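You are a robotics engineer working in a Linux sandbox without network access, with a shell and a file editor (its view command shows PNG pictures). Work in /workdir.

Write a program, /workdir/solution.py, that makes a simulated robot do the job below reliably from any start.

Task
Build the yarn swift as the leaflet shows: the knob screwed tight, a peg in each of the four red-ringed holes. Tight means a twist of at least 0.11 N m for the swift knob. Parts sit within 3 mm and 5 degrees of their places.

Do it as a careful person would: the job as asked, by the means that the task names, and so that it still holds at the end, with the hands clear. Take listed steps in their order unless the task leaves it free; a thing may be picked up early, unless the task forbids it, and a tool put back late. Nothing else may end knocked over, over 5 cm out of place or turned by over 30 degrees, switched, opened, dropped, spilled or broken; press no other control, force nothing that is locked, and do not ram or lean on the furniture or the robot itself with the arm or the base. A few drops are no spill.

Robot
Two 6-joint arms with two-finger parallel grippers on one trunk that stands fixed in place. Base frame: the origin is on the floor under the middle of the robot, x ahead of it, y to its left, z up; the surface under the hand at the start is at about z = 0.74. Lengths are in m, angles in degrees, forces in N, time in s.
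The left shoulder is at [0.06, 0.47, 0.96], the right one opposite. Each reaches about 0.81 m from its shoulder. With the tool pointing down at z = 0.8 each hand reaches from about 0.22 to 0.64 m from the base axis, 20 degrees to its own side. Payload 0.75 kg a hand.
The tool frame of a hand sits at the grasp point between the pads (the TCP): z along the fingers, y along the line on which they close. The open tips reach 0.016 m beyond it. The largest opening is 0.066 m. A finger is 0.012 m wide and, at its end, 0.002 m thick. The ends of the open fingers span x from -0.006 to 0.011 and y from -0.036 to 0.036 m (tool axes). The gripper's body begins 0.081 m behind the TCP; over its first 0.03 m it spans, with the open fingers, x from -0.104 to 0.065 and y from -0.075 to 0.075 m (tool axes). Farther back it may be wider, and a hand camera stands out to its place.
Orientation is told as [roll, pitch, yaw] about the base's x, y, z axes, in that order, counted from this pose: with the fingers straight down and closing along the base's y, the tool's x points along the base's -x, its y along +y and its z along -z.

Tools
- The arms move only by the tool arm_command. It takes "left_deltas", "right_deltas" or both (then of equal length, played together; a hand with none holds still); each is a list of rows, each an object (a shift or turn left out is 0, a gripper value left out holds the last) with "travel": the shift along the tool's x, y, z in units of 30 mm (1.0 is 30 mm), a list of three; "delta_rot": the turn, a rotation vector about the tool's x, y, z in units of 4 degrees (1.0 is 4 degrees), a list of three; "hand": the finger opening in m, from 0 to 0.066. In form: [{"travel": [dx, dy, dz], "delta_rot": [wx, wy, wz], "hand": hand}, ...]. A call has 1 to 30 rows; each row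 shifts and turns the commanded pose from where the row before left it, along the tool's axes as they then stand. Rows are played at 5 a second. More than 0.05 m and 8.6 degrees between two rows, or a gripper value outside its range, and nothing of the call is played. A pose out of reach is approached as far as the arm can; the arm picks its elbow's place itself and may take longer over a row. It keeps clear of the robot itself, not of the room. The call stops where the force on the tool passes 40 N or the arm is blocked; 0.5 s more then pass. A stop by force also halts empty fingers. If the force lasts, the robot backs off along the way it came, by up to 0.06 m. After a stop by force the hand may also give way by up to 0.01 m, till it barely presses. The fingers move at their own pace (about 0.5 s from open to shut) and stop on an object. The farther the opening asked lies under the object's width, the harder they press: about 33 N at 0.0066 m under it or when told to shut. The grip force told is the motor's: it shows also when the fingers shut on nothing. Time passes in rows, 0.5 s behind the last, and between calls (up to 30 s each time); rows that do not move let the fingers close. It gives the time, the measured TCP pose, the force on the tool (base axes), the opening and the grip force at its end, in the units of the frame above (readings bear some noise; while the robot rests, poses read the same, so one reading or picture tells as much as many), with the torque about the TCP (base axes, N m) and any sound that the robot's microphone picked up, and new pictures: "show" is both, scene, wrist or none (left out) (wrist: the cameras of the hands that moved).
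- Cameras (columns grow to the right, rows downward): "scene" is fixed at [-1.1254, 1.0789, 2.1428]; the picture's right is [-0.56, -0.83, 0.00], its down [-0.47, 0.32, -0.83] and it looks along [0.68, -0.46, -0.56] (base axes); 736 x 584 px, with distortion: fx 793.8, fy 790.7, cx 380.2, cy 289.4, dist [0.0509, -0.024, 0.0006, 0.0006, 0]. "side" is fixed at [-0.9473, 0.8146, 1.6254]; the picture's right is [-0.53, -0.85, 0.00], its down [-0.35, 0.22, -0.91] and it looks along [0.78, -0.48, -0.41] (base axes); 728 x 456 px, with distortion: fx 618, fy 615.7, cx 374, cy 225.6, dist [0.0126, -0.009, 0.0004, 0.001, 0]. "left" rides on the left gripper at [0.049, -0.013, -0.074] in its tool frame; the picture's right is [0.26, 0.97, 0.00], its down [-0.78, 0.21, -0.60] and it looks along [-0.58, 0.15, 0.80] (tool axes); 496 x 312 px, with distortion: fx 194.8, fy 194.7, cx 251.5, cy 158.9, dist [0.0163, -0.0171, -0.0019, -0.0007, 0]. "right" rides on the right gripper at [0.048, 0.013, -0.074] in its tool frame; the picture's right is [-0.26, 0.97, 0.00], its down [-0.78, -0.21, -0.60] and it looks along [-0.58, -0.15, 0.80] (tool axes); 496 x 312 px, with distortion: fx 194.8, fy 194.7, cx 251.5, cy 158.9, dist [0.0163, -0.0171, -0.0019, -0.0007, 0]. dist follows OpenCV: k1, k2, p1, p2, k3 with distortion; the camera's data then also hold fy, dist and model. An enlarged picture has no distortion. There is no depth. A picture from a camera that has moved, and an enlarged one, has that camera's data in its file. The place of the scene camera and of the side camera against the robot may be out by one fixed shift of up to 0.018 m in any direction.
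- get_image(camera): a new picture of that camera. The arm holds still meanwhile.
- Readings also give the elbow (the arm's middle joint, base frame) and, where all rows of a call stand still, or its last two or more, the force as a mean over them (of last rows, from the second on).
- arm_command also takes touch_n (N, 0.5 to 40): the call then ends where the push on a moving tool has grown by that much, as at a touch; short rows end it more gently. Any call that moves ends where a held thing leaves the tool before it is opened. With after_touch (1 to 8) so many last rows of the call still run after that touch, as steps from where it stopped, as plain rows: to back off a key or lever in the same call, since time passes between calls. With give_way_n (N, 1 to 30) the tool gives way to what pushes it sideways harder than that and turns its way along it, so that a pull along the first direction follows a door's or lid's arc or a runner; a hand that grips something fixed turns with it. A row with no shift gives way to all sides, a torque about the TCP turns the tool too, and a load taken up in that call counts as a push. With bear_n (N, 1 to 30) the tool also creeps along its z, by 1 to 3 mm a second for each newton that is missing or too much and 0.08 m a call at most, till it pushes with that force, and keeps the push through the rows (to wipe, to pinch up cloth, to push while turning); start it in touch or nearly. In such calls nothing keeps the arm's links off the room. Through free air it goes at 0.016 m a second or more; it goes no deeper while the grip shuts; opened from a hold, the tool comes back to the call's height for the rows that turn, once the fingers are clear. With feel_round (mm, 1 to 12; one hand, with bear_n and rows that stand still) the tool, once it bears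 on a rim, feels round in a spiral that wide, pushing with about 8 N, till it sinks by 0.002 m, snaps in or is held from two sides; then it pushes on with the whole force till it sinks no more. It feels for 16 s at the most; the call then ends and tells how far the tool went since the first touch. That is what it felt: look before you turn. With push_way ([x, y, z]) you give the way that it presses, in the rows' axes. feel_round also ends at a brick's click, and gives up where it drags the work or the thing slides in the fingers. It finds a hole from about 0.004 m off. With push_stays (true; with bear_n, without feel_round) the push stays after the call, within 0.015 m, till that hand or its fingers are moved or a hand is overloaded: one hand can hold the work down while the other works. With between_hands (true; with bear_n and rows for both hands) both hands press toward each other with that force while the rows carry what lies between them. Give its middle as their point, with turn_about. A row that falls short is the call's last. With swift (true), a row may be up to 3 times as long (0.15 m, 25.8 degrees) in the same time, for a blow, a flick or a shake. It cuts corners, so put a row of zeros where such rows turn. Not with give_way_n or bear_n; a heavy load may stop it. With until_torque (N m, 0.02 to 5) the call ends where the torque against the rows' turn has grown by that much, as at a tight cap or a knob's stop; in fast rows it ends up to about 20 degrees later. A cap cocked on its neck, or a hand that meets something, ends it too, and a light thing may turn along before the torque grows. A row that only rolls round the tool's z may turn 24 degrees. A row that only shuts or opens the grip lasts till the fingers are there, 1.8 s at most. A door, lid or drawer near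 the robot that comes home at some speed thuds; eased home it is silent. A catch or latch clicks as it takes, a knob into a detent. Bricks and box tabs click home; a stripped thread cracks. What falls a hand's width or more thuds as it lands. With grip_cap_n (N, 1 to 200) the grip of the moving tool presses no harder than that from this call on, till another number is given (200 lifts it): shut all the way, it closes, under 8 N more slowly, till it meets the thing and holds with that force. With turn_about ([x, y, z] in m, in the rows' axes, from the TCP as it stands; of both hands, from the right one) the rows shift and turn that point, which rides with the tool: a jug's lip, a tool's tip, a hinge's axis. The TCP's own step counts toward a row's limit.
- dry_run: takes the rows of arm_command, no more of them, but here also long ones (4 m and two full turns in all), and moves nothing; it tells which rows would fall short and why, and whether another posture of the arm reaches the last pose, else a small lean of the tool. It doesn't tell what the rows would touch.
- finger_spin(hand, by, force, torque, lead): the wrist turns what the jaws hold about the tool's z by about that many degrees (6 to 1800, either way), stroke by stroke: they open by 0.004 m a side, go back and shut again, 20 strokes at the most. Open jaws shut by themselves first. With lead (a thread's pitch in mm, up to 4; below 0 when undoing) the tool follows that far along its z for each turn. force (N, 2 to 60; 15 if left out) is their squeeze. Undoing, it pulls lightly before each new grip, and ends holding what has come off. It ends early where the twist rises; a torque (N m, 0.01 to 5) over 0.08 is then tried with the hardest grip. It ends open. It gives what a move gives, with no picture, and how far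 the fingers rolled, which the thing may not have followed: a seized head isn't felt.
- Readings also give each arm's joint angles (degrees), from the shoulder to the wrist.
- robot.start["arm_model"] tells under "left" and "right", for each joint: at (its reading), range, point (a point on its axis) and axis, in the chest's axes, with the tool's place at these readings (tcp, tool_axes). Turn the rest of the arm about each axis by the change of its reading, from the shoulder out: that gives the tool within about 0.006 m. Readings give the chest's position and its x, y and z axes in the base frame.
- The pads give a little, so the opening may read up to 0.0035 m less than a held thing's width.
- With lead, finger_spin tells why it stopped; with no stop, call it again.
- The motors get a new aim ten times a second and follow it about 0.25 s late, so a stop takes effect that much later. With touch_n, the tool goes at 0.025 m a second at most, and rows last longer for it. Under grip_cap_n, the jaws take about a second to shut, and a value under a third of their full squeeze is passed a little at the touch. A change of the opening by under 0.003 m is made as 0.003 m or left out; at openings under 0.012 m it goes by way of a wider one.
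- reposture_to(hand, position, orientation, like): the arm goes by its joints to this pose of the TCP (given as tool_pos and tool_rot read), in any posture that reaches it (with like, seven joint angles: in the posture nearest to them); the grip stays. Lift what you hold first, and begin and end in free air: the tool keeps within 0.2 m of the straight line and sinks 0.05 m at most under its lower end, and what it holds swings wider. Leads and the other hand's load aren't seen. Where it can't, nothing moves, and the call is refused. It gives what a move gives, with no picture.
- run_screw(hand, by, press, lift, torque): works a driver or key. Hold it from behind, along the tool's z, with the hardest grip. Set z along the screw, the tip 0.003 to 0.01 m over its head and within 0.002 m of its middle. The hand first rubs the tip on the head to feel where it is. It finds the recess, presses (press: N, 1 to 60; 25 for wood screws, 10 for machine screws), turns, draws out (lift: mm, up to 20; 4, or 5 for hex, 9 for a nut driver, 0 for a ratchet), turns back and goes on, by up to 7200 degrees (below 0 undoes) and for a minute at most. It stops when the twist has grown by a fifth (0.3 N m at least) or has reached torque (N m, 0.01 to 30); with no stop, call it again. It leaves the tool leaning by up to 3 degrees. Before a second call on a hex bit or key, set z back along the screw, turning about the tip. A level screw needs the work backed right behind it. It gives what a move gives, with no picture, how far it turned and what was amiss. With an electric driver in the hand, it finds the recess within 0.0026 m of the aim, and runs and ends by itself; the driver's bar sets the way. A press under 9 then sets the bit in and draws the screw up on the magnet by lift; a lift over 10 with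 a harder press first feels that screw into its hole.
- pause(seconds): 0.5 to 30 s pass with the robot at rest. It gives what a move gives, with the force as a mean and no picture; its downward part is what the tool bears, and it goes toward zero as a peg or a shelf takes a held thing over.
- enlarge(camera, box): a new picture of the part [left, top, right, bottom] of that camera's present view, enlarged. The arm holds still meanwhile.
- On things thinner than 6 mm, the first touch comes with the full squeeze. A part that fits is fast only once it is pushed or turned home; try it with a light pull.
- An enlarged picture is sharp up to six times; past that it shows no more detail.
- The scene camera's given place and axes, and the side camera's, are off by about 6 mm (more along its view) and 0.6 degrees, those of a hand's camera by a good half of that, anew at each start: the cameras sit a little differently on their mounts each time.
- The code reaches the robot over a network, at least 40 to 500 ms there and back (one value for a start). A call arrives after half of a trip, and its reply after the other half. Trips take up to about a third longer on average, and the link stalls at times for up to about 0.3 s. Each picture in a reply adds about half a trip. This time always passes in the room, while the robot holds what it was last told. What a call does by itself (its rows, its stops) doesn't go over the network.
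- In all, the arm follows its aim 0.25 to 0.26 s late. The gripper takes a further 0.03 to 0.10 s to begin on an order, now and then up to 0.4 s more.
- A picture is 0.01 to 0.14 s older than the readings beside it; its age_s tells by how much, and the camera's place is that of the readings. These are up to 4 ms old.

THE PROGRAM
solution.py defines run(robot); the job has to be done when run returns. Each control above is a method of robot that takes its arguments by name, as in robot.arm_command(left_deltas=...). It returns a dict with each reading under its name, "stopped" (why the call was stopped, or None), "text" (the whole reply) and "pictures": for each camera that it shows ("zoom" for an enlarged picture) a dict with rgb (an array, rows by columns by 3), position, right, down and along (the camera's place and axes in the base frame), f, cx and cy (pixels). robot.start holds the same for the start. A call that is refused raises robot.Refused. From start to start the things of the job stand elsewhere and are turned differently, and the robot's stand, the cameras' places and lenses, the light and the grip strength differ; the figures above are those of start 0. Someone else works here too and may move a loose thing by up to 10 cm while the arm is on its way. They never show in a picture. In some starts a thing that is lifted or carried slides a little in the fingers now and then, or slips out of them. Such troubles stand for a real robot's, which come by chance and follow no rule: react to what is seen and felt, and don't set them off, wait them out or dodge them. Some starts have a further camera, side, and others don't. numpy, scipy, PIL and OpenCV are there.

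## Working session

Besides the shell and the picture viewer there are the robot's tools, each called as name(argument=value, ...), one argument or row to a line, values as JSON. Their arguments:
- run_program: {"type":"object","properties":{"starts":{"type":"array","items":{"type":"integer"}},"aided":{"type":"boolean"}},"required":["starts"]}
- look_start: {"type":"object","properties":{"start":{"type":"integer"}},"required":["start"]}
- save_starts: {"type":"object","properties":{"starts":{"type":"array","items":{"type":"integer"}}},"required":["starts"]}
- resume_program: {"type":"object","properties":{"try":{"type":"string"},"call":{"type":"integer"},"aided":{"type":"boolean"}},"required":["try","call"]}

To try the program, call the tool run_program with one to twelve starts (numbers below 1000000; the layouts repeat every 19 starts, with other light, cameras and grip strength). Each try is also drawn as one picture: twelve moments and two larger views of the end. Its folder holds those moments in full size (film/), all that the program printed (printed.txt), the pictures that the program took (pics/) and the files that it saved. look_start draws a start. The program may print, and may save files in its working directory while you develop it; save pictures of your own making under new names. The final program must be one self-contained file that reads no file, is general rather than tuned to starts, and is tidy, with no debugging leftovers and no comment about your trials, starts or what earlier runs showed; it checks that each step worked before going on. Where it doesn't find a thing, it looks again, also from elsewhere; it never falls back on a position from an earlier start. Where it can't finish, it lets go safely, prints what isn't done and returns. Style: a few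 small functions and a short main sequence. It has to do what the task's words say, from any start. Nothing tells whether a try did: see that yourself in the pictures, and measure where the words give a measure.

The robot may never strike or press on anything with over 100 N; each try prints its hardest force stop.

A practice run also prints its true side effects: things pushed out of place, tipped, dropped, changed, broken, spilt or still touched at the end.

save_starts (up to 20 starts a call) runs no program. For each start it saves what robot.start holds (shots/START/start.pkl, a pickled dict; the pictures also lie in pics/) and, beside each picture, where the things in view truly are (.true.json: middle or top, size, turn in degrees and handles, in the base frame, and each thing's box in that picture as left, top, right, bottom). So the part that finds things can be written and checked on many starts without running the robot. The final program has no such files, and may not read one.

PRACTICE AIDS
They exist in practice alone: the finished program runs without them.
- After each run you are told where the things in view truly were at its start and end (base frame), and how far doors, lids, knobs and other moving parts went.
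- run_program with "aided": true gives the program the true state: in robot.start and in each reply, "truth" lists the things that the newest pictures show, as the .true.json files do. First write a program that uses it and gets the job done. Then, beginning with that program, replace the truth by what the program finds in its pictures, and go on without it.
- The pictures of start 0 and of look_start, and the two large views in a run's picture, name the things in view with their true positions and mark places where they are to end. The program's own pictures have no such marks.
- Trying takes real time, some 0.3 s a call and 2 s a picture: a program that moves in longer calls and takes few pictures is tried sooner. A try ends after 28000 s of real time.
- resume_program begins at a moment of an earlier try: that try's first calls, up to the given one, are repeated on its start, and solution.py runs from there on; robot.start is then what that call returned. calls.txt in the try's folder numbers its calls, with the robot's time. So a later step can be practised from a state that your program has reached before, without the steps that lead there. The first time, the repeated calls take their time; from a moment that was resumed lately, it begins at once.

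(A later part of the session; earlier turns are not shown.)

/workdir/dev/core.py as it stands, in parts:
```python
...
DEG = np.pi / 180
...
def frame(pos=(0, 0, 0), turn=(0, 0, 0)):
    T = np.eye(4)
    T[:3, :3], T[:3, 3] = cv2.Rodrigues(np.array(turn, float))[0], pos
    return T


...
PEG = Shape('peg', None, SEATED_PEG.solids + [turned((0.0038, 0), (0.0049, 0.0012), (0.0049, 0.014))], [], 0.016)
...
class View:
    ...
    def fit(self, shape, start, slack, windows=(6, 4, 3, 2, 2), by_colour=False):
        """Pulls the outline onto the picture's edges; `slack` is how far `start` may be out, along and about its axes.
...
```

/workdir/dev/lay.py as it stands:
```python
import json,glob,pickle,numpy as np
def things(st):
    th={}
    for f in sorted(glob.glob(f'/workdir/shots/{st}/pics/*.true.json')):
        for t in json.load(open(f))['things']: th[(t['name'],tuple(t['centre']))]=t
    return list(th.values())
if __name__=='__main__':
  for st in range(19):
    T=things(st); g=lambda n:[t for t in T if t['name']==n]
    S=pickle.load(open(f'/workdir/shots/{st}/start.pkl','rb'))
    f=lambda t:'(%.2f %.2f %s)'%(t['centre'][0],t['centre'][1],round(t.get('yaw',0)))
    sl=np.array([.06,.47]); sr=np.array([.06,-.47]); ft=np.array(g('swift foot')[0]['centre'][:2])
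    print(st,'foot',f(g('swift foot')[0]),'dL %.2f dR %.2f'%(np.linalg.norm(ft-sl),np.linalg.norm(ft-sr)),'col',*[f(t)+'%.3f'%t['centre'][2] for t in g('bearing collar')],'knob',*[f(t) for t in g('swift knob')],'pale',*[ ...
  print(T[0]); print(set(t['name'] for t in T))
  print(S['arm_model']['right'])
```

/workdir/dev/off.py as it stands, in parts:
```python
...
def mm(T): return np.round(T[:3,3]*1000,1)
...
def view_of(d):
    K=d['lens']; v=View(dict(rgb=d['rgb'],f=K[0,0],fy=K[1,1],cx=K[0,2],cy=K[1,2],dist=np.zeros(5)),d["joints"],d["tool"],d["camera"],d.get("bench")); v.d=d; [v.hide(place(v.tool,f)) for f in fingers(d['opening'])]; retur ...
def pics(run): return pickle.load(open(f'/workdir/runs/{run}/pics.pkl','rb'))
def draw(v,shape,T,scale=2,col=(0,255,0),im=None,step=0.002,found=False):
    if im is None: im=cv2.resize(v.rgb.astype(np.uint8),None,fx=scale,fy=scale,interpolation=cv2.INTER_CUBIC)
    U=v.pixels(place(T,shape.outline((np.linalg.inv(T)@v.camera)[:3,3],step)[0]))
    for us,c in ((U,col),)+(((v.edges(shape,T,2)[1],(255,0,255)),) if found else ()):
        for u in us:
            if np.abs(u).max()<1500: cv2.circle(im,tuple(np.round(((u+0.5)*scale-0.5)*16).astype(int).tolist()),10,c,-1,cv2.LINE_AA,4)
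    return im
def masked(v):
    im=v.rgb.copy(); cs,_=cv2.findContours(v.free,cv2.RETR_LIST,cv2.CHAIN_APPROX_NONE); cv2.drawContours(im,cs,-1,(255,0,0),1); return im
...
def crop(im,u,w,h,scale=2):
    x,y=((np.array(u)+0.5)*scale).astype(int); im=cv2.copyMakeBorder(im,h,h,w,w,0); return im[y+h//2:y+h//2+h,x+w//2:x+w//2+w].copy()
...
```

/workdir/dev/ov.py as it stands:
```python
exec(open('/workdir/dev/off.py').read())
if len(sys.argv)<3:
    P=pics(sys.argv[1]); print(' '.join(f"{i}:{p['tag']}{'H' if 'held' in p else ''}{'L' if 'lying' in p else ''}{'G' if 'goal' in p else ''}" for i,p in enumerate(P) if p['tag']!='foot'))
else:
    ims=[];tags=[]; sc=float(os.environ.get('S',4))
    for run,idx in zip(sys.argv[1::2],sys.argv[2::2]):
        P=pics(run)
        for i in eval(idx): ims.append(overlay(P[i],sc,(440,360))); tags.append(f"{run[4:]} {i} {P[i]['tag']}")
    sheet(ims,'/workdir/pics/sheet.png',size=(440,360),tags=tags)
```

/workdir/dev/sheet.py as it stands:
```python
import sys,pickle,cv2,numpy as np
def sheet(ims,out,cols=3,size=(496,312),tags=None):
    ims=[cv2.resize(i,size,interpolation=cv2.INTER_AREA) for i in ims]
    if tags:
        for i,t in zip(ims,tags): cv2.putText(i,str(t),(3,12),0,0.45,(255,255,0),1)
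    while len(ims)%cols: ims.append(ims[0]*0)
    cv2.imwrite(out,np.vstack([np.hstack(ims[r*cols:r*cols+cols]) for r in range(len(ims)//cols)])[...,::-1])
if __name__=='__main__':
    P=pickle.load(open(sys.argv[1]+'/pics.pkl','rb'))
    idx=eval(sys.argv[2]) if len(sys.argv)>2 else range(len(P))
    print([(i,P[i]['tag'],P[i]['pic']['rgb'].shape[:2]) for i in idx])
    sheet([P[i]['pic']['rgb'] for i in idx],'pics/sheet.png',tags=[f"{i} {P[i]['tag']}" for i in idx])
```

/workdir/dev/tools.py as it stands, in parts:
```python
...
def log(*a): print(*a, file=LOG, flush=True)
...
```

```bash
cd /workdir; awk '/== peg 4/,/TROUBLE no peg/' runs/052_start98/log.txt | grep -v '^   ' | cut -c1-150; python3 dev/ov.py 052_start98 | tr ' ' '\n' | grep -A1 -E '^(8|9|10)[0-9]:' | tr '\n' ' ' | cut -c1-700; grep -h 'SEAT peg' runs/052_*/log.txt runs/048_*/log.txt | awk '{print $3}' | sort | uniq -c
```

```text
== peg 4 451.9 1213.8 1456
lying swift 0.54 [417.3 -31.1 781.6] yaw -41.4 tilt [-0.1  0.1]
foot at 0.54 0.55 [417.6 -30.8 740. ] yaw 48.9 tilt [0. 0.] [0.3 0.3 0. ]
by -89.7
lying swift 0.42 [417.2 -31.1 781.7] yaw -130.7 tilt [-0.  0.]
foot at 0.56 0.56 [417.5 -30.8 740. ] yaw -41.2 tilt [0. 0.] [0.3 0.3 0. ]
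by -0.4
tray 0.89 [ 459.8 -317.8  739.7] yaw 4.9 tilt [0. 0.]
grip [ 552.5 -344.9  809.7] yaw 94.3 tilt [  1.1 -14.8] 6.0
racked 0.54 [-0.8   0.23]
held peg 0.55 [-0.25  0.16 -0.2 ] [ 0.01 -0.    0.  ] [17.9  0.2 57.6]
held peg 0.71 [ 0.2   0.12 -1.49] [ 0.08 -0.    0.  ] [18.1  0.3 59.1]
ring 0.79 [ 316.4 -142.8  797.7] yaw 49.3 tilt [0. 0.]
held peg 0.55 [ 0.51  0.22 -0.11] [0.24 0.   0.  ] [17.6  0.5 59.3]
ring 0.6 [ 309.8 -148.3  800.6] yaw 49.2 tilt [-0.5 -1. ]
SEAT peg 0 off [-7.71  1.27] F 8.1 [ 316.7 -143.   797.6] yaw 49.3 tilt [0. 0.]
held peg 0.52 [-0.06 -0.07  0.06] [-0. -0. -0.] [17.7  0.4 59.2]
ring 0.58 [ 315.7 -144.   797.6] yaw 49.3 tilt [0. 0.]
held peg 0.49 [ 1.18 -0.05 -0.22] [-0.02 -0.   -0.  ] [16.6  0.4 59.8]
ring 0.63 [ 310.5 -148.1  800. ] yaw 49.0 tilt [-0.4 -0.6]
SEAT peg -0.0015 off [-7.71  1.25] F 6.3 [ 316.7 -142.9  797.6] yaw 49.3 tilt [0. 0.]
held peg 0.5 [ 0.11 -0.01 -0.09] [-0. -0. -0.] [16.5  0.4 59.9]
ring 0.66 [ 316.7 -143.9  797.6] yaw 49.3 tilt [0. 0.]
held peg 0.46 [1.04 0.08 0.12] [ 0.1   0.   -0.01] [15.5  0.5 60. ]
ring 0.64 [ 311.  -147.2  799.1] yaw 49.3 tilt [-0.2 -0.1]
SEAT peg 0.0015 off [-9.11  1.4 ] F 5.2 [ 317.1 -143.3  797.6] yaw 49.3 tilt [0. 0.]
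held peg 0.46 [ 0.32 -0.28 -0.13] [-0.14  0.   -0.01] [15.2  0.2 60.2]
ring 0.62 [ 315.1 -143.3  797.6] yaw 49.3 tilt [0. 0.]
held peg 0.39 [ 0.14 -0.04  0.39] [ 0.  0. -0.] [15.   0.1 59.9]
ring 0.64 [ 312.4 -148.2  797.9] yaw 49.2 tilt [-0.6 -0.4]
SEAT peg 0 off [-7.81 -0.14] F 7.1 [ 316.7 -142.9  797.6] yaw 49.3 tilt [0. 0.]
TROUBLE the peg does not go into its hole 1557.8
lying swift 0.62 [417.4 -30.3 781.7] yaw 138.4 tilt [ 0.1 -0. ]
foot at 0.54 0.53 [417.6 -30.1 740. ] yaw 138.9 tilt [-0.  0.] [0.2 0.2 0. ]
by 0.4
ring 0.82 [ 317.8 -144.5  797.7] yaw 48.4 tilt [0. 0.]
hole 1.0 3.98
tray 0.88 [ 462.6 -316.9  739.7] yaw 5.2 tilt [0. 0.]
grip [ 555.4 -343.6  809.7] yaw 94.3 tilt [  1.1 -14.8] 6.0
racked 0.07 [-11.97  -3.16]
grip [ 376.2 -360.   809.7] yaw 59.2 tilt [ -7.6 -12.7] 6.0
racked 0.04 [-14.76   2.59]
grip [ 435.9 -354.5  809.7] yaw 57.1 tilt [ -8.1 -12.4] 6.0
racked 0.04 [ -4.58 -11.56]
grip [ 495.7 -349.1  809.7] yaw 60.5 tilt [ -7.3 -12.9] 6.0
racked 0.02 [-1.45 -5.05]
TROUBLE no peg is left in the rack 1644.1
80:peg 4L 81:peg 4L 82:peg 4L 83:peg 4L 84:peg 4H 85:peg 4HLG 86:peg 4HL 87:peg 4HLG 88:peg 4HL 89:peg 4HLG 90:peg 4HL 91:peg 4HLG 92:peg 4HL 93:peg 4L 94:peg 4L 95:peg 4L 96:peg 4L 97:peg 4L 98:peg 4L 99:peg 4L 100:peg 4L 101:peg 4L 102:peg 4L 103:peg 4L 104:peg 4L 105:peg 4L 106:peg 4L 107:peg 4L 108:peg 4L 109:peg 4L 
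      1 -0.0015
     93 0
      1 0.0015
```

```bash
cd /workdir && awk '/== peg 4/,/TROUBLE no peg/' runs/052_start98/log.txt | awk '/ring 0.79/,/SEAT peg -0.0015/' | cut -c1-165 | sed 's/yaw.*lag/lag/' ; S=6 python3 dev/ov.py 052_start98 "[85,86,87,88,91,92]"
```

```text
ring 0.79 [ 316.4 -142.8  797.7] yaw 49.3 tilt [0. 0.]
   r 1 1315.7 at [ 319.4 -142.2  884. ] lag [ 1.4 -1.1 -3.9] [ 0.3 -0.8  0.4 -0.3 -0.5  0.8] F [1.1, 1.3, 2.3] open 0.0145  
   r 1 1316.8 at [ 318.6 -142.1  879.3] lag [ 1.6 -1.9 -2.5] [ 0.5 -0.4  0.2 -0.6 -0.3  1.1] F [-0.1, 0.0, 2.9] open 0.0145  
   r 1 1318.0 at [ 318.5 -141.4  874.4] lag [ 1.9 -1.8 -2.4] [ 0.6 -0.5  0.4 -0.8 -0.5  1.5] F [0.9, 0.7, 1.0] open 0.0145  
   r 1 1319.2 at [ 317.6 -140.2  871.1] lag [ 1.4 -0.8 -2. ] [ 0.2 -0.6  0.6 -0.1 -0.8  0.2] F [2.6, 0.4, 2.8] open 0.0145  
   r 1 1320.3 at [ 316.9 -140.8  867.8] lag [ 0.5 -0.7 -2.4] [ 0.1 -0.5  0.3  0.1 -0.4  0.1] F [1.1, 1.3, 1.8] open 0.0145  
   r 1 1321.5 at [ 315.9 -140.5  866.8] lag [-1.1 -0.1 -1.3] [ 0.  -0.3  0.3 -0.4 -0.6  0.4] F [0.2, 0.3, 2.1] open 0.0145  
   r 1 1322.7 at [ 317.2 -142.   865.2] lag [-1.4 -1.  -2.9] [ 0.1 -0.4  0.1 -0.6 -0.5  0.7] F [-0.3, -0.6, 2.2] open 0.0145  
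   r 1 1323.8 at [ 318.  -142.6  864.1] lag [-1.3 -2.4 -3.9] [ 0.3 -0.4 -0.  -0.8 -0.5  1. ] F [-2.2, -1.0, 1.1] open 0.0145  
   r 1 1325.0 at [ 318.8 -142.9  863.6] lag [-0.6 -4.  -4.4] [ 0.3 -0.4 -0.1 -0.2 -0.6  0.7] F [-1.5, -2.9, 0.9] open 0.0145  
   r 1 1326.1 at [ 318.1 -142.4  862. ] lag [-0.5 -5.1 -6.1] [ 0.4 -0.6 -0.1 -0.1 -0.7  0.7] F [-2.3, -3.6, 0.1] open 0.0145  
   r 1 1327.3 at [ 316.8 -140.9  862.2] lag [-1.7 -5.  -5.8] [ 0.2 -0.5 -0.3  0.1 -0.7  0.2] F [-2.0, -2.5, 0.4] open 0.0145  
   r 1 1328.4 at [ 316.5 -139.1  862.6] lag [-3.  -3.1 -5.4] [ 0.  -0.5 -0.2 -0.4 -0.7  0.3] F [-1.3, -1.9, 0.9] open 0.0145  
   r 1 1329.6 at [ 318.4 -140.1  862.6] lag [-2.3 -2.4 -5.4] [ 0.1 -0.7  0.  -0.5 -0.7  0.5] F [-3.0, -1.9, 0.5] open 0.0145  
   r 1 1330.8 at [ 318.5 -140.1  862.6] lag [-1.7 -1.4 -5.4] [ 0.1 -0.8  0.3 -0.6 -0.8  0.6] F [-0.2, 0.4, 1.2] open 0.0145  
   r 1 1331.9 at [ 319.7 -140.7  861.4] lag [-0.  -0.9 -6.6] [ 0.1 -1.   0.1 -0.2  0.   0.3] F [1.4, 2.2, -0.2] open 0.0145  
   r 1 1333.1 at [ 318.3 -141.6  860.6] lag [ 0.3 -1.2 -7.4] [ 0.2 -1.1  0.1 -0.2  0.2  0.4] F [2.5, 3.7, -1.2] open 0.0145  
   r 1 1334.3 at [ 317.9 -142.   860.3] lag [ 0.6 -2.  -7.8] [ 0.3 -1.1 -0.1 -0.2  0.3  0.4] F [2.1, 2.1, -1.0] open 0.0145  
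   r 1 1335.4 at [ 317.3 -141.5  860.3] lag [ 0.2 -2.3 -7.7] [ 0.2 -1.  -0.2 -0.1  0.4  0.2] F [1.3, 1.6, -1.3] open 0.0145  
   r 1 1336.6 at [ 316.1 -143.   859.7] lag [-1.4 -4.  -6.3] [ 0.2 -0.7 -0.2  0.  -0.4  0.3] F [-1.0, -1.9, -1.2] open 0.0145  
   r 1 1337.8 at [ 315.3 -141.8  860. ] lag [-3.6 -4.4 -6.1] [ 0.1 -0.4 -0.6 -0.6 -0.4  0.9] F [-2.9, -2.9, 0.9] open 0.0145  
   r 1 1338.9 at [ 318.  -141.6  859.3] lag [-2.8 -4.7 -4.8] [ 0.1 -0.2 -0.5 -0.  -0.4  0.2] F [-2.1, -3.8, 1.3] open 0.0145  
   r 1 1340.1 at [ 318.3 -141.2  856.4] lag [-2.4 -4.3 -5.6] [ 0.  -0.4 -0.4  0.1 -0.5 -0.1] F [-2.9, -4.0, 1.1] open 0.0145  
   r 1 1341.2 at [ 318.6 -140.9  856.4] lag [-2.1 -4.  -3.6] [ 0.1 -0.2 -0.3 -0.  -0.7  0.1] F [-0.8, -3.4, 2.0] open 0.0145  
   r 1 1342.4 at [ 319.3 -139.9  855.2] lag [-1.4 -2.9 -2.9] [ 0.1 -0.2 -0.2 -0.  -0.5  0.1] F [-0.9, -1.2, 2.9] open 0.0145  
   r 1 1343.6 at [ 319.6 -139.1  853.9] lag [-1.2 -2.2 -2.1] [ 0.  -0.1 -0.2  0.  -0.3  0.1] F [0.1, -0.4, 3.0] open 0.0145  
   r 1 1344.7 at [ 319.8 -138.9  852.3] lag [-1.  -2.  -1.8] [ 0.  -0.1 -0.1  0.  -0.3  0.1] F [-0.8, -1.6, 2.7] open 0.0145  
   r 1 1345.9 at [ 320.1 -138.3  851.2] lag [-0.6 -1.3 -0.9] [ 0.  -0.1  0.   0.  -0.4  0.1] F [-0.3, 0.1, 4.7] open 0.0145  
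   r 1 1347.1 at [ 320.6 -137.6  850.7] lag [-0.1 -0.6  0.7] [ 0.1  0.1  0.1 -0.1 -0.3  0.3] F [-1.4, -0.8, 8.3] open 0.0145  
   r 24 1352.9 at [ 319.1 -140.3  850.3] lag [ 0.8 -0.3  0.2] [ 0.2  0.1 -0.2 -0.2  0.4  0.6] F [-1.8, -3.3, 7.7] open 0.0145  
   r 24 1358.7 at [ 317.  -142.3  849.9] lag [ 0.4 -0.8 -0.2] [ 0.2  0.  -0.1 -0.2  0.1  0.6] F [-2.1, -2.5, 6.0] open 0.0145  
   r 24 1364.5 at [ 317.6 -141.9  849.8] lag [ 1.  -0.5 -0.3] [ 0.2 -0.1  0.  -0.2  0.1  0.6] F [-1.7, -1.6, 5.0] open 0.0145  
   r 1 1365.6 at [ 317.7 -141.9  849.8] lag [ 1.1 -0.5  1.7] [ 0.2  0.2  0.1 -0.3 -0.3  0.7] F [-2.4, -1.7, 6.8] open 0.0145  
   r 24 1371.4 at [ 316.3 -142.7  848.2] lag [ 0.2 -1.1  0.1] [ 0.2  0.1 -0.2 -0.2  0.1  0.5] F [-3.5, -4.5, 8.1] open 0.0145  
held peg 0.55 [ 0.51  0.22 -0.11] [0.24 0.   0.  ] [17.6  0.5 59.3]
ring 0.6 [ 309.8 -148.3  800.6] yaw 49.2 tilt [-0.5 -1. ]
SEAT peg 0 off [-7.71  1.27] F 8.1 [ 316.7 -143.   797.6] yaw 49.3 tilt [0. 0.]
   r 1 1372.7 at [ 317.1 -141.8  850.2] lag [ -3.6  -4.8 -12.9] [ 0.  -1.6 -0.2 -0.  -0.6  0. ] F [0.1, -0.2, -2.7] open 0.0145  
   r 5 1374.7 at [ 316.8 -141.7  874. ] lag [ -4.   -4.7 -14.1] [ 0.1 -1.5 -0.5 -0.4 -0.3  0.5] F [-0.1, 0.6, -3.6] open 0.0145  
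   r 2 1376.0 at [ 313.5 -146.4  877.4] lag [ -3.9  -4.8 -12. ] [ 0.1 -1.1 -0.8 -0.3  0.1  0.4] F [-1.3, 0.1, -2.9] open 0.0145  
held peg 0.52 [-0.06 -0.07  0.06] [-0. -0. -0.] [17.7  0.4 59.2]
ring 0.58 [ 315.7 -144.   797.6] yaw 49.3 tilt [0. 0.]
   r 1 1377.4 at [ 316.3 -142.6  880.9] lag [-3.8 -4.5 -8.6] [ 0.1 -0.7 -0.5 -0.6 -0.4  0.8] F [-1.7, -2.6, -0.3] open 0.0145  
   r 1 1378.5 at [ 320.3 -139.5  881.3] lag [-0.2 -1.8 -2.8] [ 0.2 -0.4  0.1 -0.1 -0.4  0.4] F [-0.9, 0.1, 1.8] open 0.0145  
   r 1 1379.7 at [ 318.2 -142.4  878.4] lag [ 0.6 -2.3 -5.8] [ 0.3 -0.8  0.1 -0.1 -0.2  0.6] F [1.5, 2.7, 0.2] open 0.0145  
   r 1 1380.9 at [ 317.3 -142.3  876.4] lag [ 1.  -2.3 -3. ] [ 0.3 -0.4  0.1 -0.1 -0.3  0.5] F [2.0, 1.4, 1.7] open 0.0145  
   r 1 1382.0 at [ 316.7 -142.1  874.1] lag [ 1.  -1.9 -1. ] [ 0.3 -0.2  0.2 -0.2 -0.5  0.6] F [1.0, 0.6, 1.7] open 0.0145  
   r 1 1383.2 at [ 316.6 -142.1  871.1] lag [ 1.1 -1.6 -0.4] [ 0.3 -0.1  0.2 -0.2 -0.5  0.6] F [0.0, 1.3, 2.2] open 0.0145  
   r 1 1384.4 at [ 316.1 -142.4  868. ] lag [ 0.6 -1.6 -0.6] [ 0.2 -0.1  0.1 -0.2 -0.4  0.4] F [0.4, -0.2, 3.5] open 0.0145  
   r 1 1385.5 at [ 316.  -142.3  865.6] lag [ 0.2 -1.4 -0.8] [ 0.2 -0.1  0.  -0.2 -0.3  0.5] F [0.6, 1.5, 2.8] open 0.0145  
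   r 1 1386.7 at [ 315.3 -143.2  861.3] lag [-0.9 -2.2 -3.1] [ 0.1 -0.3 -0.1 -0.2 -0.4  0.4] F [-2.4, -2.0, 1.5] open 0.0145  
   r 1 1387.8 at [ 315.3 -143.1  861. ] lag [-2.  -2.9 -3.4] [ 0.1 -0.3 -0.2 -0.2 -0.5  0.2] F [-2.2, -1.9, 1.3] open 0.0145  
   r 1 1389.0 at [ 315.4 -143.1  859.8] lag [-3.1 -3.7 -4.6] [ 0.  -0.3 -0.3 -0.2 -0.6  0.2] F [-3.3, -4.0, 1.3] open 0.0145  
   r 1 1390.2 at [ 316.6 -141.6  860.3] lag [-3.1 -2.9 -4.1] [-0.1 -0.2 -0.4 -0.1 -0.3  0.1] F [-1.9, -1.7, 0.8] open 0.0145  
   r 1 1391.3 at [ 317.2 -142.3  860.3] lag [-2.4 -2.7 -4.1] [-0.  -0.3 -0.3 -0.1 -0.4  0.2] F [-2.0, -2.1, 1.5] open 0.0145  
   r 1 1392.5 at [ 317.2 -142.3  860.2] lag [-1.7 -2.6 -4.2] [ 0.1 -0.4 -0.1 -0.2 -0.4  0.3] F [-0.7, -0.5, 1.0] open 0.0145  
   r 1 1393.7 at [ 317.4 -142.2  860.2] lag [-0.8 -2.3 -4.2] [ 0.2 -0.5 -0.  -0.2 -0.4  0.5] F [1.1, 1.6, -0.3] open 0.0145  
   r 1 1394.8 at [ 317.3 -142.6  859.7] lag [ 0.  -2.4 -4.7] [ 0.3 -0.7  0.1 -0.3 -0.4  0.7] F [1.6, 2.0, 1.2] open 0.0145  
   r 1 1396.0 at [ 316.9 -143.1  859.3] lag [ 0.5 -3.1 -5.1] [ 0.4 -0.7  0.1 -0.3 -0.4  0.7] F [2.6, 1.9, 0.2] open 0.0145  
   r 1 1397.2 at [ 316.8 -142.3  859.1] lag [ 0.4 -2.3 -3.3] [ 0.3 -0.5  0.1 -0.3 -0.4  0.6] F [1.3, 1.6, 1.4] open 0.0145  
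   r 1 1398.4 at [ 316.8 -142.3  858.5] lag [ 0.3 -2.3 -2. ] [ 0.3 -0.2 -0.  -0.4 -0.3  0.8] F [1.1, 0.8, 2.9] open 0.0145  
   r 1 1399.5 at [ 316.3 -142.1  856.4] lag [-0.1 -2.1 -2.1] [ 0.3 -0.2  0.  -0.5 -0.4  0.8] F [0.1, -1.0, 3.1] open 0.0145  
   r 1 1400.7 at [ 316.7 -141.2  854.8] lag [ 0.2 -1.2 -1.6] [ 0.2 -0.3  0.2 -0.5 -0.4  0.7] F [0.4, 0.4, 2.5] open 0.0145  
   r 1 1401.8 at [ 316.7 -141.1  853.1] lag [ 0.3 -1.1 -1.3] [ 0.2 -0.2  0.1 -0.5 -0.4  0.8] F [-0.1, 0.1, 2.5] open 0.0145  
   r 1 1403.0 at [ 316.9 -140.8  850.4] lag [ 0.4 -0.8 -2. ] [ 0.3 -0.4  0.4 -0.6 -0.6  0.8] F [-0.4, 0.4, 2.7] open 0.0145  
   r 1 1404.2 at [ 316.9 -140.6  850. ] lag [ 0.5 -0.6 -0.5] [ 0.2 -0.2  0.3 -0.5 -0.6  0.8] F [-0.7, -0.7, 4.8] open 0.0145  
   r 1 1405.3 at [ 317.  -140.4  849.3] lag [ 0.6 -0.4  0.8] [ 0.2 -0.1  0.4 -0.6 -0.8  1. ] F [-0.9, -0.4, 6.3] open 0.0145  
   r 24 1411.1 at [ 317.2 -141.9  848.6] lag [ 1.2 -0.2  0.1] [ 0.3 -0.   0.  -0.5  0.1  1. ] F [-1.0, -1.5, 7.3] open 0.0145  
   r 24 1416.9 at [ 316.  -143.   848.2] lag [ 0.9 -0.2 -0.2] [ 0.3 -0.1  0.1 -0.5  0.   1. ] F [-2.1, -2.5, 6.1] open 0.0145  
   r 24 1422.7 at [ 315.6 -143.9  847.8] lag [ 0.6 -0.8 -0.6] [ 0.3 -0.1  0.  -0.6 -0.1  1.1] F [-2.8, -3.5, 5.1] open 0.0145  
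   r 24 1428.5 at [ 316.5 -143.4  847.7] lag [ 1.1 -0.9 -0.7] [ 0.3 -0.1  0.1 -0.3 -0.1  0.4] F [-1.5, -1.0, 3.9] open 0.0145  
   r 1 1429.7 at [ 316.2 -143.2  847.7] lag [ 0.8 -0.7  1.3] [ 0.2  0.1  0.2 -0.3 -0.5  0.3] F [-0.5, -1.6, 6.3] open 0.0145  
held peg 0.49 [ 1.18 -0.05 -0.22] [-0.02 -0.   -0.  ] [16.6  0.4 59.8]
ring 0.63 [ 310.5 -148.1  800. ] yaw 49.0 tilt [-0.4 -0.6]
SEAT peg -0.0015 off [-7.71  1.25] F 6.3 [ 316.7 -142.9  797.6] yaw 49.3 tilt [0. 0.]
```

View /workdir/pics/sheet.png

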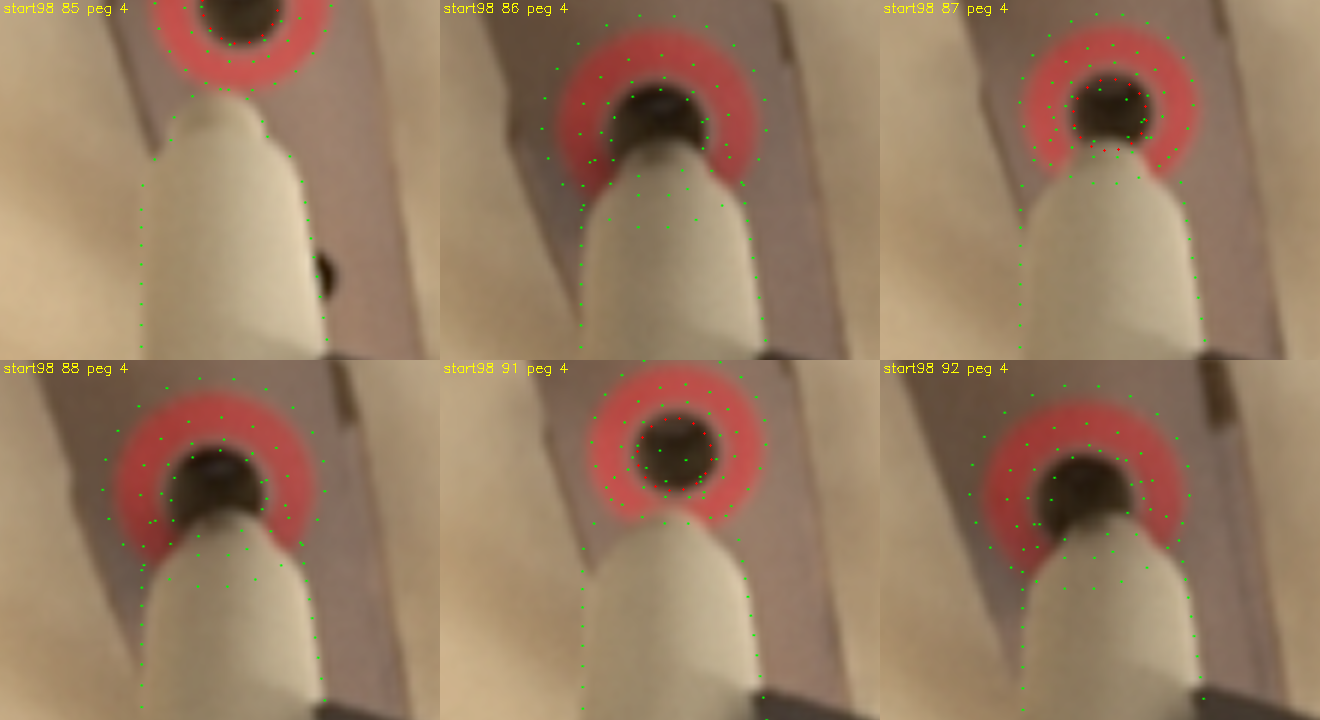

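```bash
cd /workdir && cat > dev/t44.py <<'EOF'
exec(open('/workdir/dev/off.py').read())
P=pics(sys.argv[1]); ims=[];tags=[]
for i in eval(sys.argv[2]):
    d=P[i]; v=view_of(d); T=d['held'][1]; S=5
    pads=v.tool@frame((0.004,0,0.01)); out=[]
    for a in range(-15,16,3):
        U=pads@frame(turn=(0,a*DEG,0))@np.linalg.inv(pads)@v.tool@np.linalg.inv(P[eval(sys.argv[2])[0]]['tool'])@P[eval(sys.argv[2])[0]]['held'][1]
        F,s=v.fit(PEG,U,(0.004,0.002,0.003,0.005,0.0005,0.005),(5,3,2,2)); out.append((s,a,F))
    print(i,[(a,round(float(s),2)) for s,a,F in out]); s,a,F=max(out,key=lambda o:o[0]); print('   ',a,mm(np.linalg.inv(v.tool)@F),mm(np.linalg.inv(v.tool)@T))
    im=cv2.resize((255*(v.rgb/255.)**0.75).astype(np.uint8),None,fx=S,fy=S,interpolation=cv2.INTER_CUBIC)
    im=draw(v,PEG,T,S,im=im,step=0.001); im=draw(v,PEG,F,S,(0,0,255),im=im,step=0.001)
    ims.append(crop(im,(250,130),320,700,S)); tags.append(f'{i}')
cv2.imwrite('/workdir/pics/sheet.png',np.hstack(ims)[:,:,::-1])
EOF
python3 dev/t44.py 052_start98 "[85,86,87,91]"
```

```text
85 [(-15, 0.49), (-12, 0.54), (-9, 0.6), (-6, 0.52), (-3, 0.61), (0, 0.69), (3, 0.58), (6, 0.48), (9, 0.44), (12, 0.4), (15, 0.27)]
    0 [18.1  0.3 59.1] [18.1  0.3 59.1]
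86 [(-15, 0.49), (-12, 0.41), (-9, 0.57), (-6, 0.55), (-3, 0.48), (0, 0.55), (3, 0.57), (6, 0.36), (9, 0.23), (12, 0.3), (15, 0.29)]
    3 [17.9  0.4 60.5] [17.6  0.5 59.3]
87 [(-15, 0.47), (-12, 0.52), (-9, 0.54), (-6, 0.5), (-3, 0.55), (0, 0.52), (3, 0.49), (6, 0.4), (9, 0.38), (12, 0.35), (15, 0.23)]
    -3 [12.7  0.  60.5] [17.7  0.4 59.2]
91 [(-15, 0.51), (-12, 0.42), (-9, 0.41), (-6, 0.43), (-3, 0.41), (0, 0.43), (3, 0.34), (6, 0.3), (9, 0.31), (12, 0.21), (15, 0.25)]
    -15 [ 6.   0.1 60.9] [15.2  0.2 60.2]
```

View /workdir/pics/sheet.png

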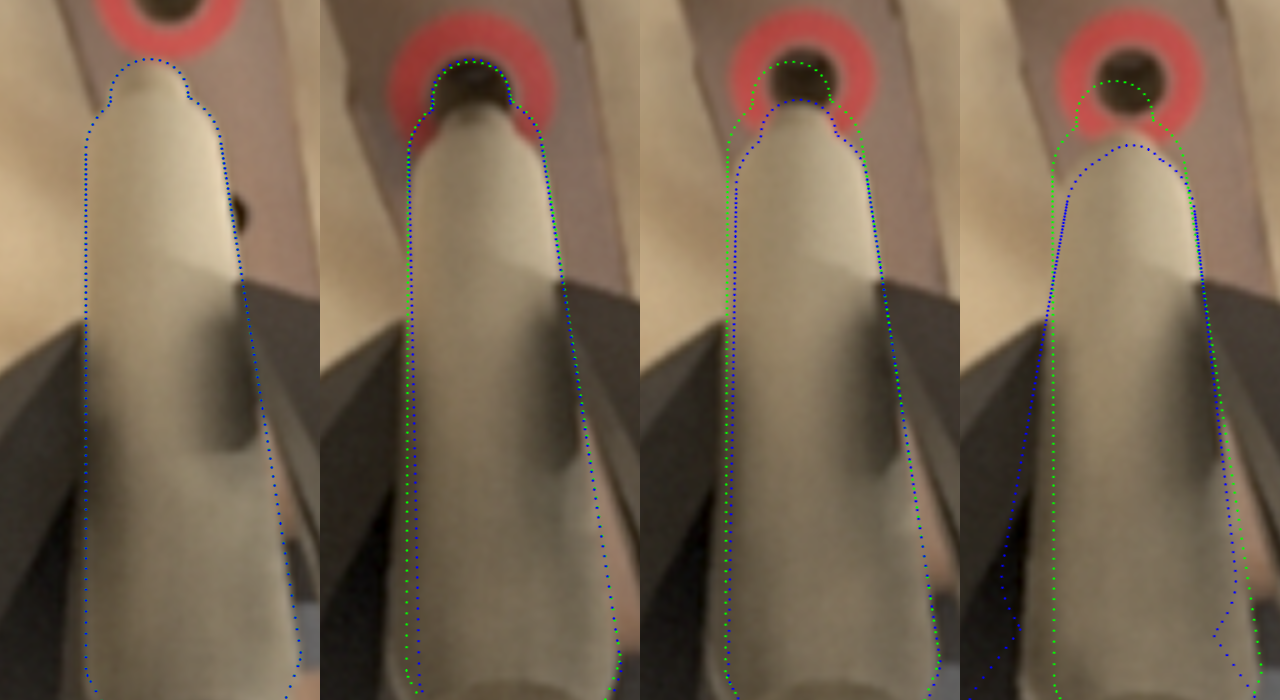

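```bash
cd /workdir; cat > dev/t45.py <<'EOF'
exec(open('/workdir/dev/off.py').read())
P=pics(sys.argv[1]); ims=[]
for i in eval(sys.argv[2]):
    d=P[i]; v=view_of(d); T=d['held'][1]; S=3
    v.rgb=(255*(v.rgb/255.)**0.75).astype(np.uint8)
    im=cv2.resize(masked(v),None,fx=S,fy=S,interpolation=cv2.INTER_CUBIC)
    im=draw(v,PEG,T,S,im=im,step=0.001)
    ims.append(im[50*S:,190*S:330*S])
cv2.imwrite('/workdir/pics/sheet.png',np.hstack(ims)[:,:,::-1])
EOF
python3 dev/t45.py 052_start98 "[85,87,91]"
cat > dev/t46.py <<'EOF'
import glob,re,sys,collections
C=collections.Counter()
for f in sorted(g for k in sys.argv[1:] for g in glob.glob(f'/workdir/runs/{k}_*/log.txt')):
    L=open(f).read().split('\n'); run=f.split('/')[-2]
    for i,l in enumerate(L):
        if l.startswith('SEAT peg'):
            j=i-3; seg=[]
            while L[j].startswith('   '): seg.append(L[j]); j-=1
            w=sum(s.startswith('   r 24') for s in seg); C[w]+=1
            if w: print(run,l[:52],w,len(seg),L[i-2][:70])
print(C)
EOF
python3 dev/t46.py 048 052
```

```text
048_start81 SEAT peg 0 off [-2.    0.11] F -0.5 [263.6 -29.9 797 1 22 held peg 0.54 [-0.07 -0.06  0.23] [ 0.  0. -0.] [15.7  0.5 55.4]
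048_start82 SEAT peg 0 off [-1.41 -0.06] F -1.2 [ 303.8 -127.3   1 30 held peg 0.57 [0.06 0.43 0.01] [ 0.32 -0.    0.  ] [17.1  0.5 56.1]
048_start89 SEAT peg 0 off [-1.4 -0.2] F 2.7 [ 300.5 -118.3  797 1 27 held peg 0.53 [-0.03  0.04 -0.01] [ 0. -0. -0.] [16.5  0.4 55.7]
048_start89 SEAT peg 0 off [-2.2   0.38] F 1.7 [ 297.5 -115.8  7 1 19 held peg 0.67 [ 0.14  0.17 -0.05] [ 0.25 -0.   -0.01] [17.8  0.5 55.1]
048_start89 SEAT peg 0 off [-0.79  0.61] F 2.9 [ 299.1 -116.8  7 1 33 held peg 0.54 [-0.26  0.33  0.01] [ 0.33 -0.   -0.  ] [15.5  0.5 56.8]
048_start89 SEAT peg 0 off [-1.4  -0.22] F -0.3 [ 297.7 -115.5   1 25 held peg 0.63 [-0.2  -0.   -0.02] [ 0. -0. -0.] [17.   0.5 55.4]
048_start90 SEAT peg 0 off [-1.38  0.33] F 2.3 [ 344.6 -155.7  7 1 33 held peg 0.65 [ 1.87 -0.13 -0.93] [ 0.42 -0.   -0.  ] [15.9  0.3 58.5]
048_start92 SEAT peg 0 off [2.91 1.23] F 2.2 [ 325.4 -139.2  797 1 33 held peg 0.53 [-0.1   0.08 -0.17] [ 0.01 -0.    0.  ] [18.2  0.6 55.7]
048_start92 SEAT peg 0 off [-1.41  0.07] F 2.4 [ 317.8 -132.5  7 1 25 held peg 0.54 [ 0.36 -0.05 -0.08] [0.01 0.   0.  ] [15.2  0.4 54.7]
048_start92 SEAT peg 0 off [-1.41  0.08] F 3.8 [ 318.7 -131.9  7 1 33 held peg 0.56 [ 0.36 -0.01  0.11] [-0. -0.  0.] [16.1  0.8 55.3]
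048_start94 SEAT peg 0 off [-1.4 -0.2] F -1.1 [ 298.1 -117.1  79 1 30 held peg 0.63 [ 0.59 -0.   -0.13] [ 0.15 -0.    0.  ] [16.3  0.1 56. ]
048_start96 SEAT peg 0 off [-1.95  0.42] F 0.2 [274.1 -56.9 797. 1 25 held peg 0.47 [-0.58  0.08  0.27] [ 0.15  0.   -0.01] [17.1  0.2 59. ]
048_start96 SEAT peg 0 off [-1.96  0.39] F 0.5 [274.3 -57.4 797. 1 30 held peg 0.62 [-0.42  0.17  0.22] [0.18 0.   0.  ] [14.8  0.6 59.1]
048_start96 SEAT peg 0 off [-0.98  0.22] F 2.7 [275.5 -60.  797. 1 29 held peg 0.54 [-0.12 -0.1  -1.05] [-0.01 -0.   -0.  ] [16.   0.7 58.5]
052_start100 SEAT peg 0 off [-2.14  0.66] F 3.0 [ 309.7 -134.6  7 1 32 held peg 0.58 [ 1.74 -0.16 -0.65] [ 0.35 -0.    0.01] [15.7 -0.1 59.1]
052_start100 SEAT peg 0 off [-1.41 -0.06] F 2.2 [ 309.4 -132.7  7 1 21 held peg 0.56 [ 1.49  0.31 -0.63] [ 0.67 -0.    0.  ] [14.7 -0.2 56.9]
052_start101 SEAT peg 0 off [-1.99  0.18] F -1.1 [268.  -41.4 797 1 30 held peg 0.78 [-0.37 -0.11  0.2 ] [-0.13  0.   -0.01] [17.2 -0.1 55.9]
052_start102 SEAT peg 0 off [-1.41  0.09] F 2.9 [ 320.  -147.4  7 1 28 held peg 0.53 [ 0.22 -0.1  -0.3 ] [ 0.01 -0.   -0.  ] [13.6  0.1 59.5]
052_start102 SEAT peg 0 off [-2.82  0.18] F 3.8 [ 320.2 -145.9  7 1 26 held peg 0.63 [-0.37 -0.67  0.06] [-0.75  0.    0.  ] [15.5  0.1 58.7]
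052_start103 SEAT peg 0 off [-3.16 -0.01] F 2.3 [284.2 -73.8 797. 1 26 held peg 0.76 [-0.27 -0.41  0.14] [-0.32 -0.   -0.  ] [17.2 -0.3 58.7]
052_start103 SEAT peg 0 off [-2.22 -0.24] F -0.5 [284.4 -77.  797 1 28 held peg 0.63 [-0.25 -0.07  0.11] [-0. -0. -0.] [16.9 -0.2 58.4]
052_start105 SEAT peg 0 off [-1.41 -0.11] F 1.5 [ 303.  -129.1  7 2 29 held peg 0.52 [ 0.12  0.17 -0.11] [ 0.54 -0.   -0.01] [17.5  0.1 55. ]
052_start105 SEAT peg 0 off [-2.18  0.49] F 3.4 [ 302.9 -128.2  7 1 20 held peg 0.7 [ 0.05 -0.18 -0.1 ] [ 0. -0.  0.] [17.8  0.7 54.4]
052_start106 SEAT peg 0 off [-3.48  0.93] F 3.8 [ 321.1 -136.1  7 1 22 held peg 0.61 [-1.23 -0.18  0.24] [-0.32  0.   -0.  ] [18.5  0.4 53.9]
052_start107 SEAT peg 0 off [0.38 0.93] F 0.1 [283.  -92.2 797.7] 1 15 held peg 0.69 [ 1.15 -0.04 -0.24] [ 0.33 -0.   -0.  ] [16.8  0.4 57.9]
052_start107 SEAT peg 0 off [-2.23 -0.14] F 2.1 [282.4 -92.7 797. 1 30 held peg 0.67 [ 0.25 -0.14 -0.02] [ 0.01 -0.   -0.  ] [16.5  0.5 55.7]
052_start93 SEAT peg 0 off [-1.98  0.29] F -0.6 [266.1 -49.5 797 1 19 held peg 0.73 [-0.52  0.05  0.2 ] [-0.01  0.   -0.  ] [18.  -0.2 58.4]
052_start93 SEAT peg 0 off [-1.98  0.27] F 2.4 [265.  -48.2 797. 1 23 held peg 0.81 [-0.45 -0.1   0.11] [-0.07  0.    0.  ] [16.8 -0.1 56.3]
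052_start93 SEAT peg 0 off [-1.98  0.27] F -1.7 [265.2 -49.  797 1 31 held peg 0.74 [ 0.04 -0.07  0.69] [ 0.02 -0.   -0.  ] [15.5 -0.5 54.9]
052_start98 SEAT peg 0 off [-1.41 -0.05] F 2.9 [ 307.6 -133.5  7 1 29 held peg 0.54 [ 0.35 -0.01 -0.14] [ 0. -0.  0.] [14.3 -0.4 58.3]
052_start98 SEAT peg 0 off [-7.71  1.27] F 8.1 [ 316.7 -143.   7 4 33 held peg 0.55 [ 0.51  0.22 -0.11] [0.24 0.   0.  ] [17.6  0.5 59.3]
052_start98 SEAT peg -0.0015 off [-7.71  1.25] F 6.3 [ 316.7 -14 4 30 held peg 0.49 [ 1.18 -0.05 -0.22] [-0.02 -0.   -0.  ] [16.6  0.4 59.8]
052_start98 SEAT peg 0.0015 off [-9.11  1.4 ] F 5.2 [ 317.1 -143 4 34 held peg 0.46 [1.04 0.08 0.12] [ 0.1   0.   -0.01] [15.5  0.5 60. ]
052_start98 SEAT peg 0 off [-7.81 -0.14] F 7.1 [ 316.7 -142.9  7 4 33 held peg 0.39 [ 0.14 -0.04  0.39] [ 0.  0. -0.] [15.   0.1 59.9]
Counter({0: 61, 1: 29, 4: 4, 2: 1})
```

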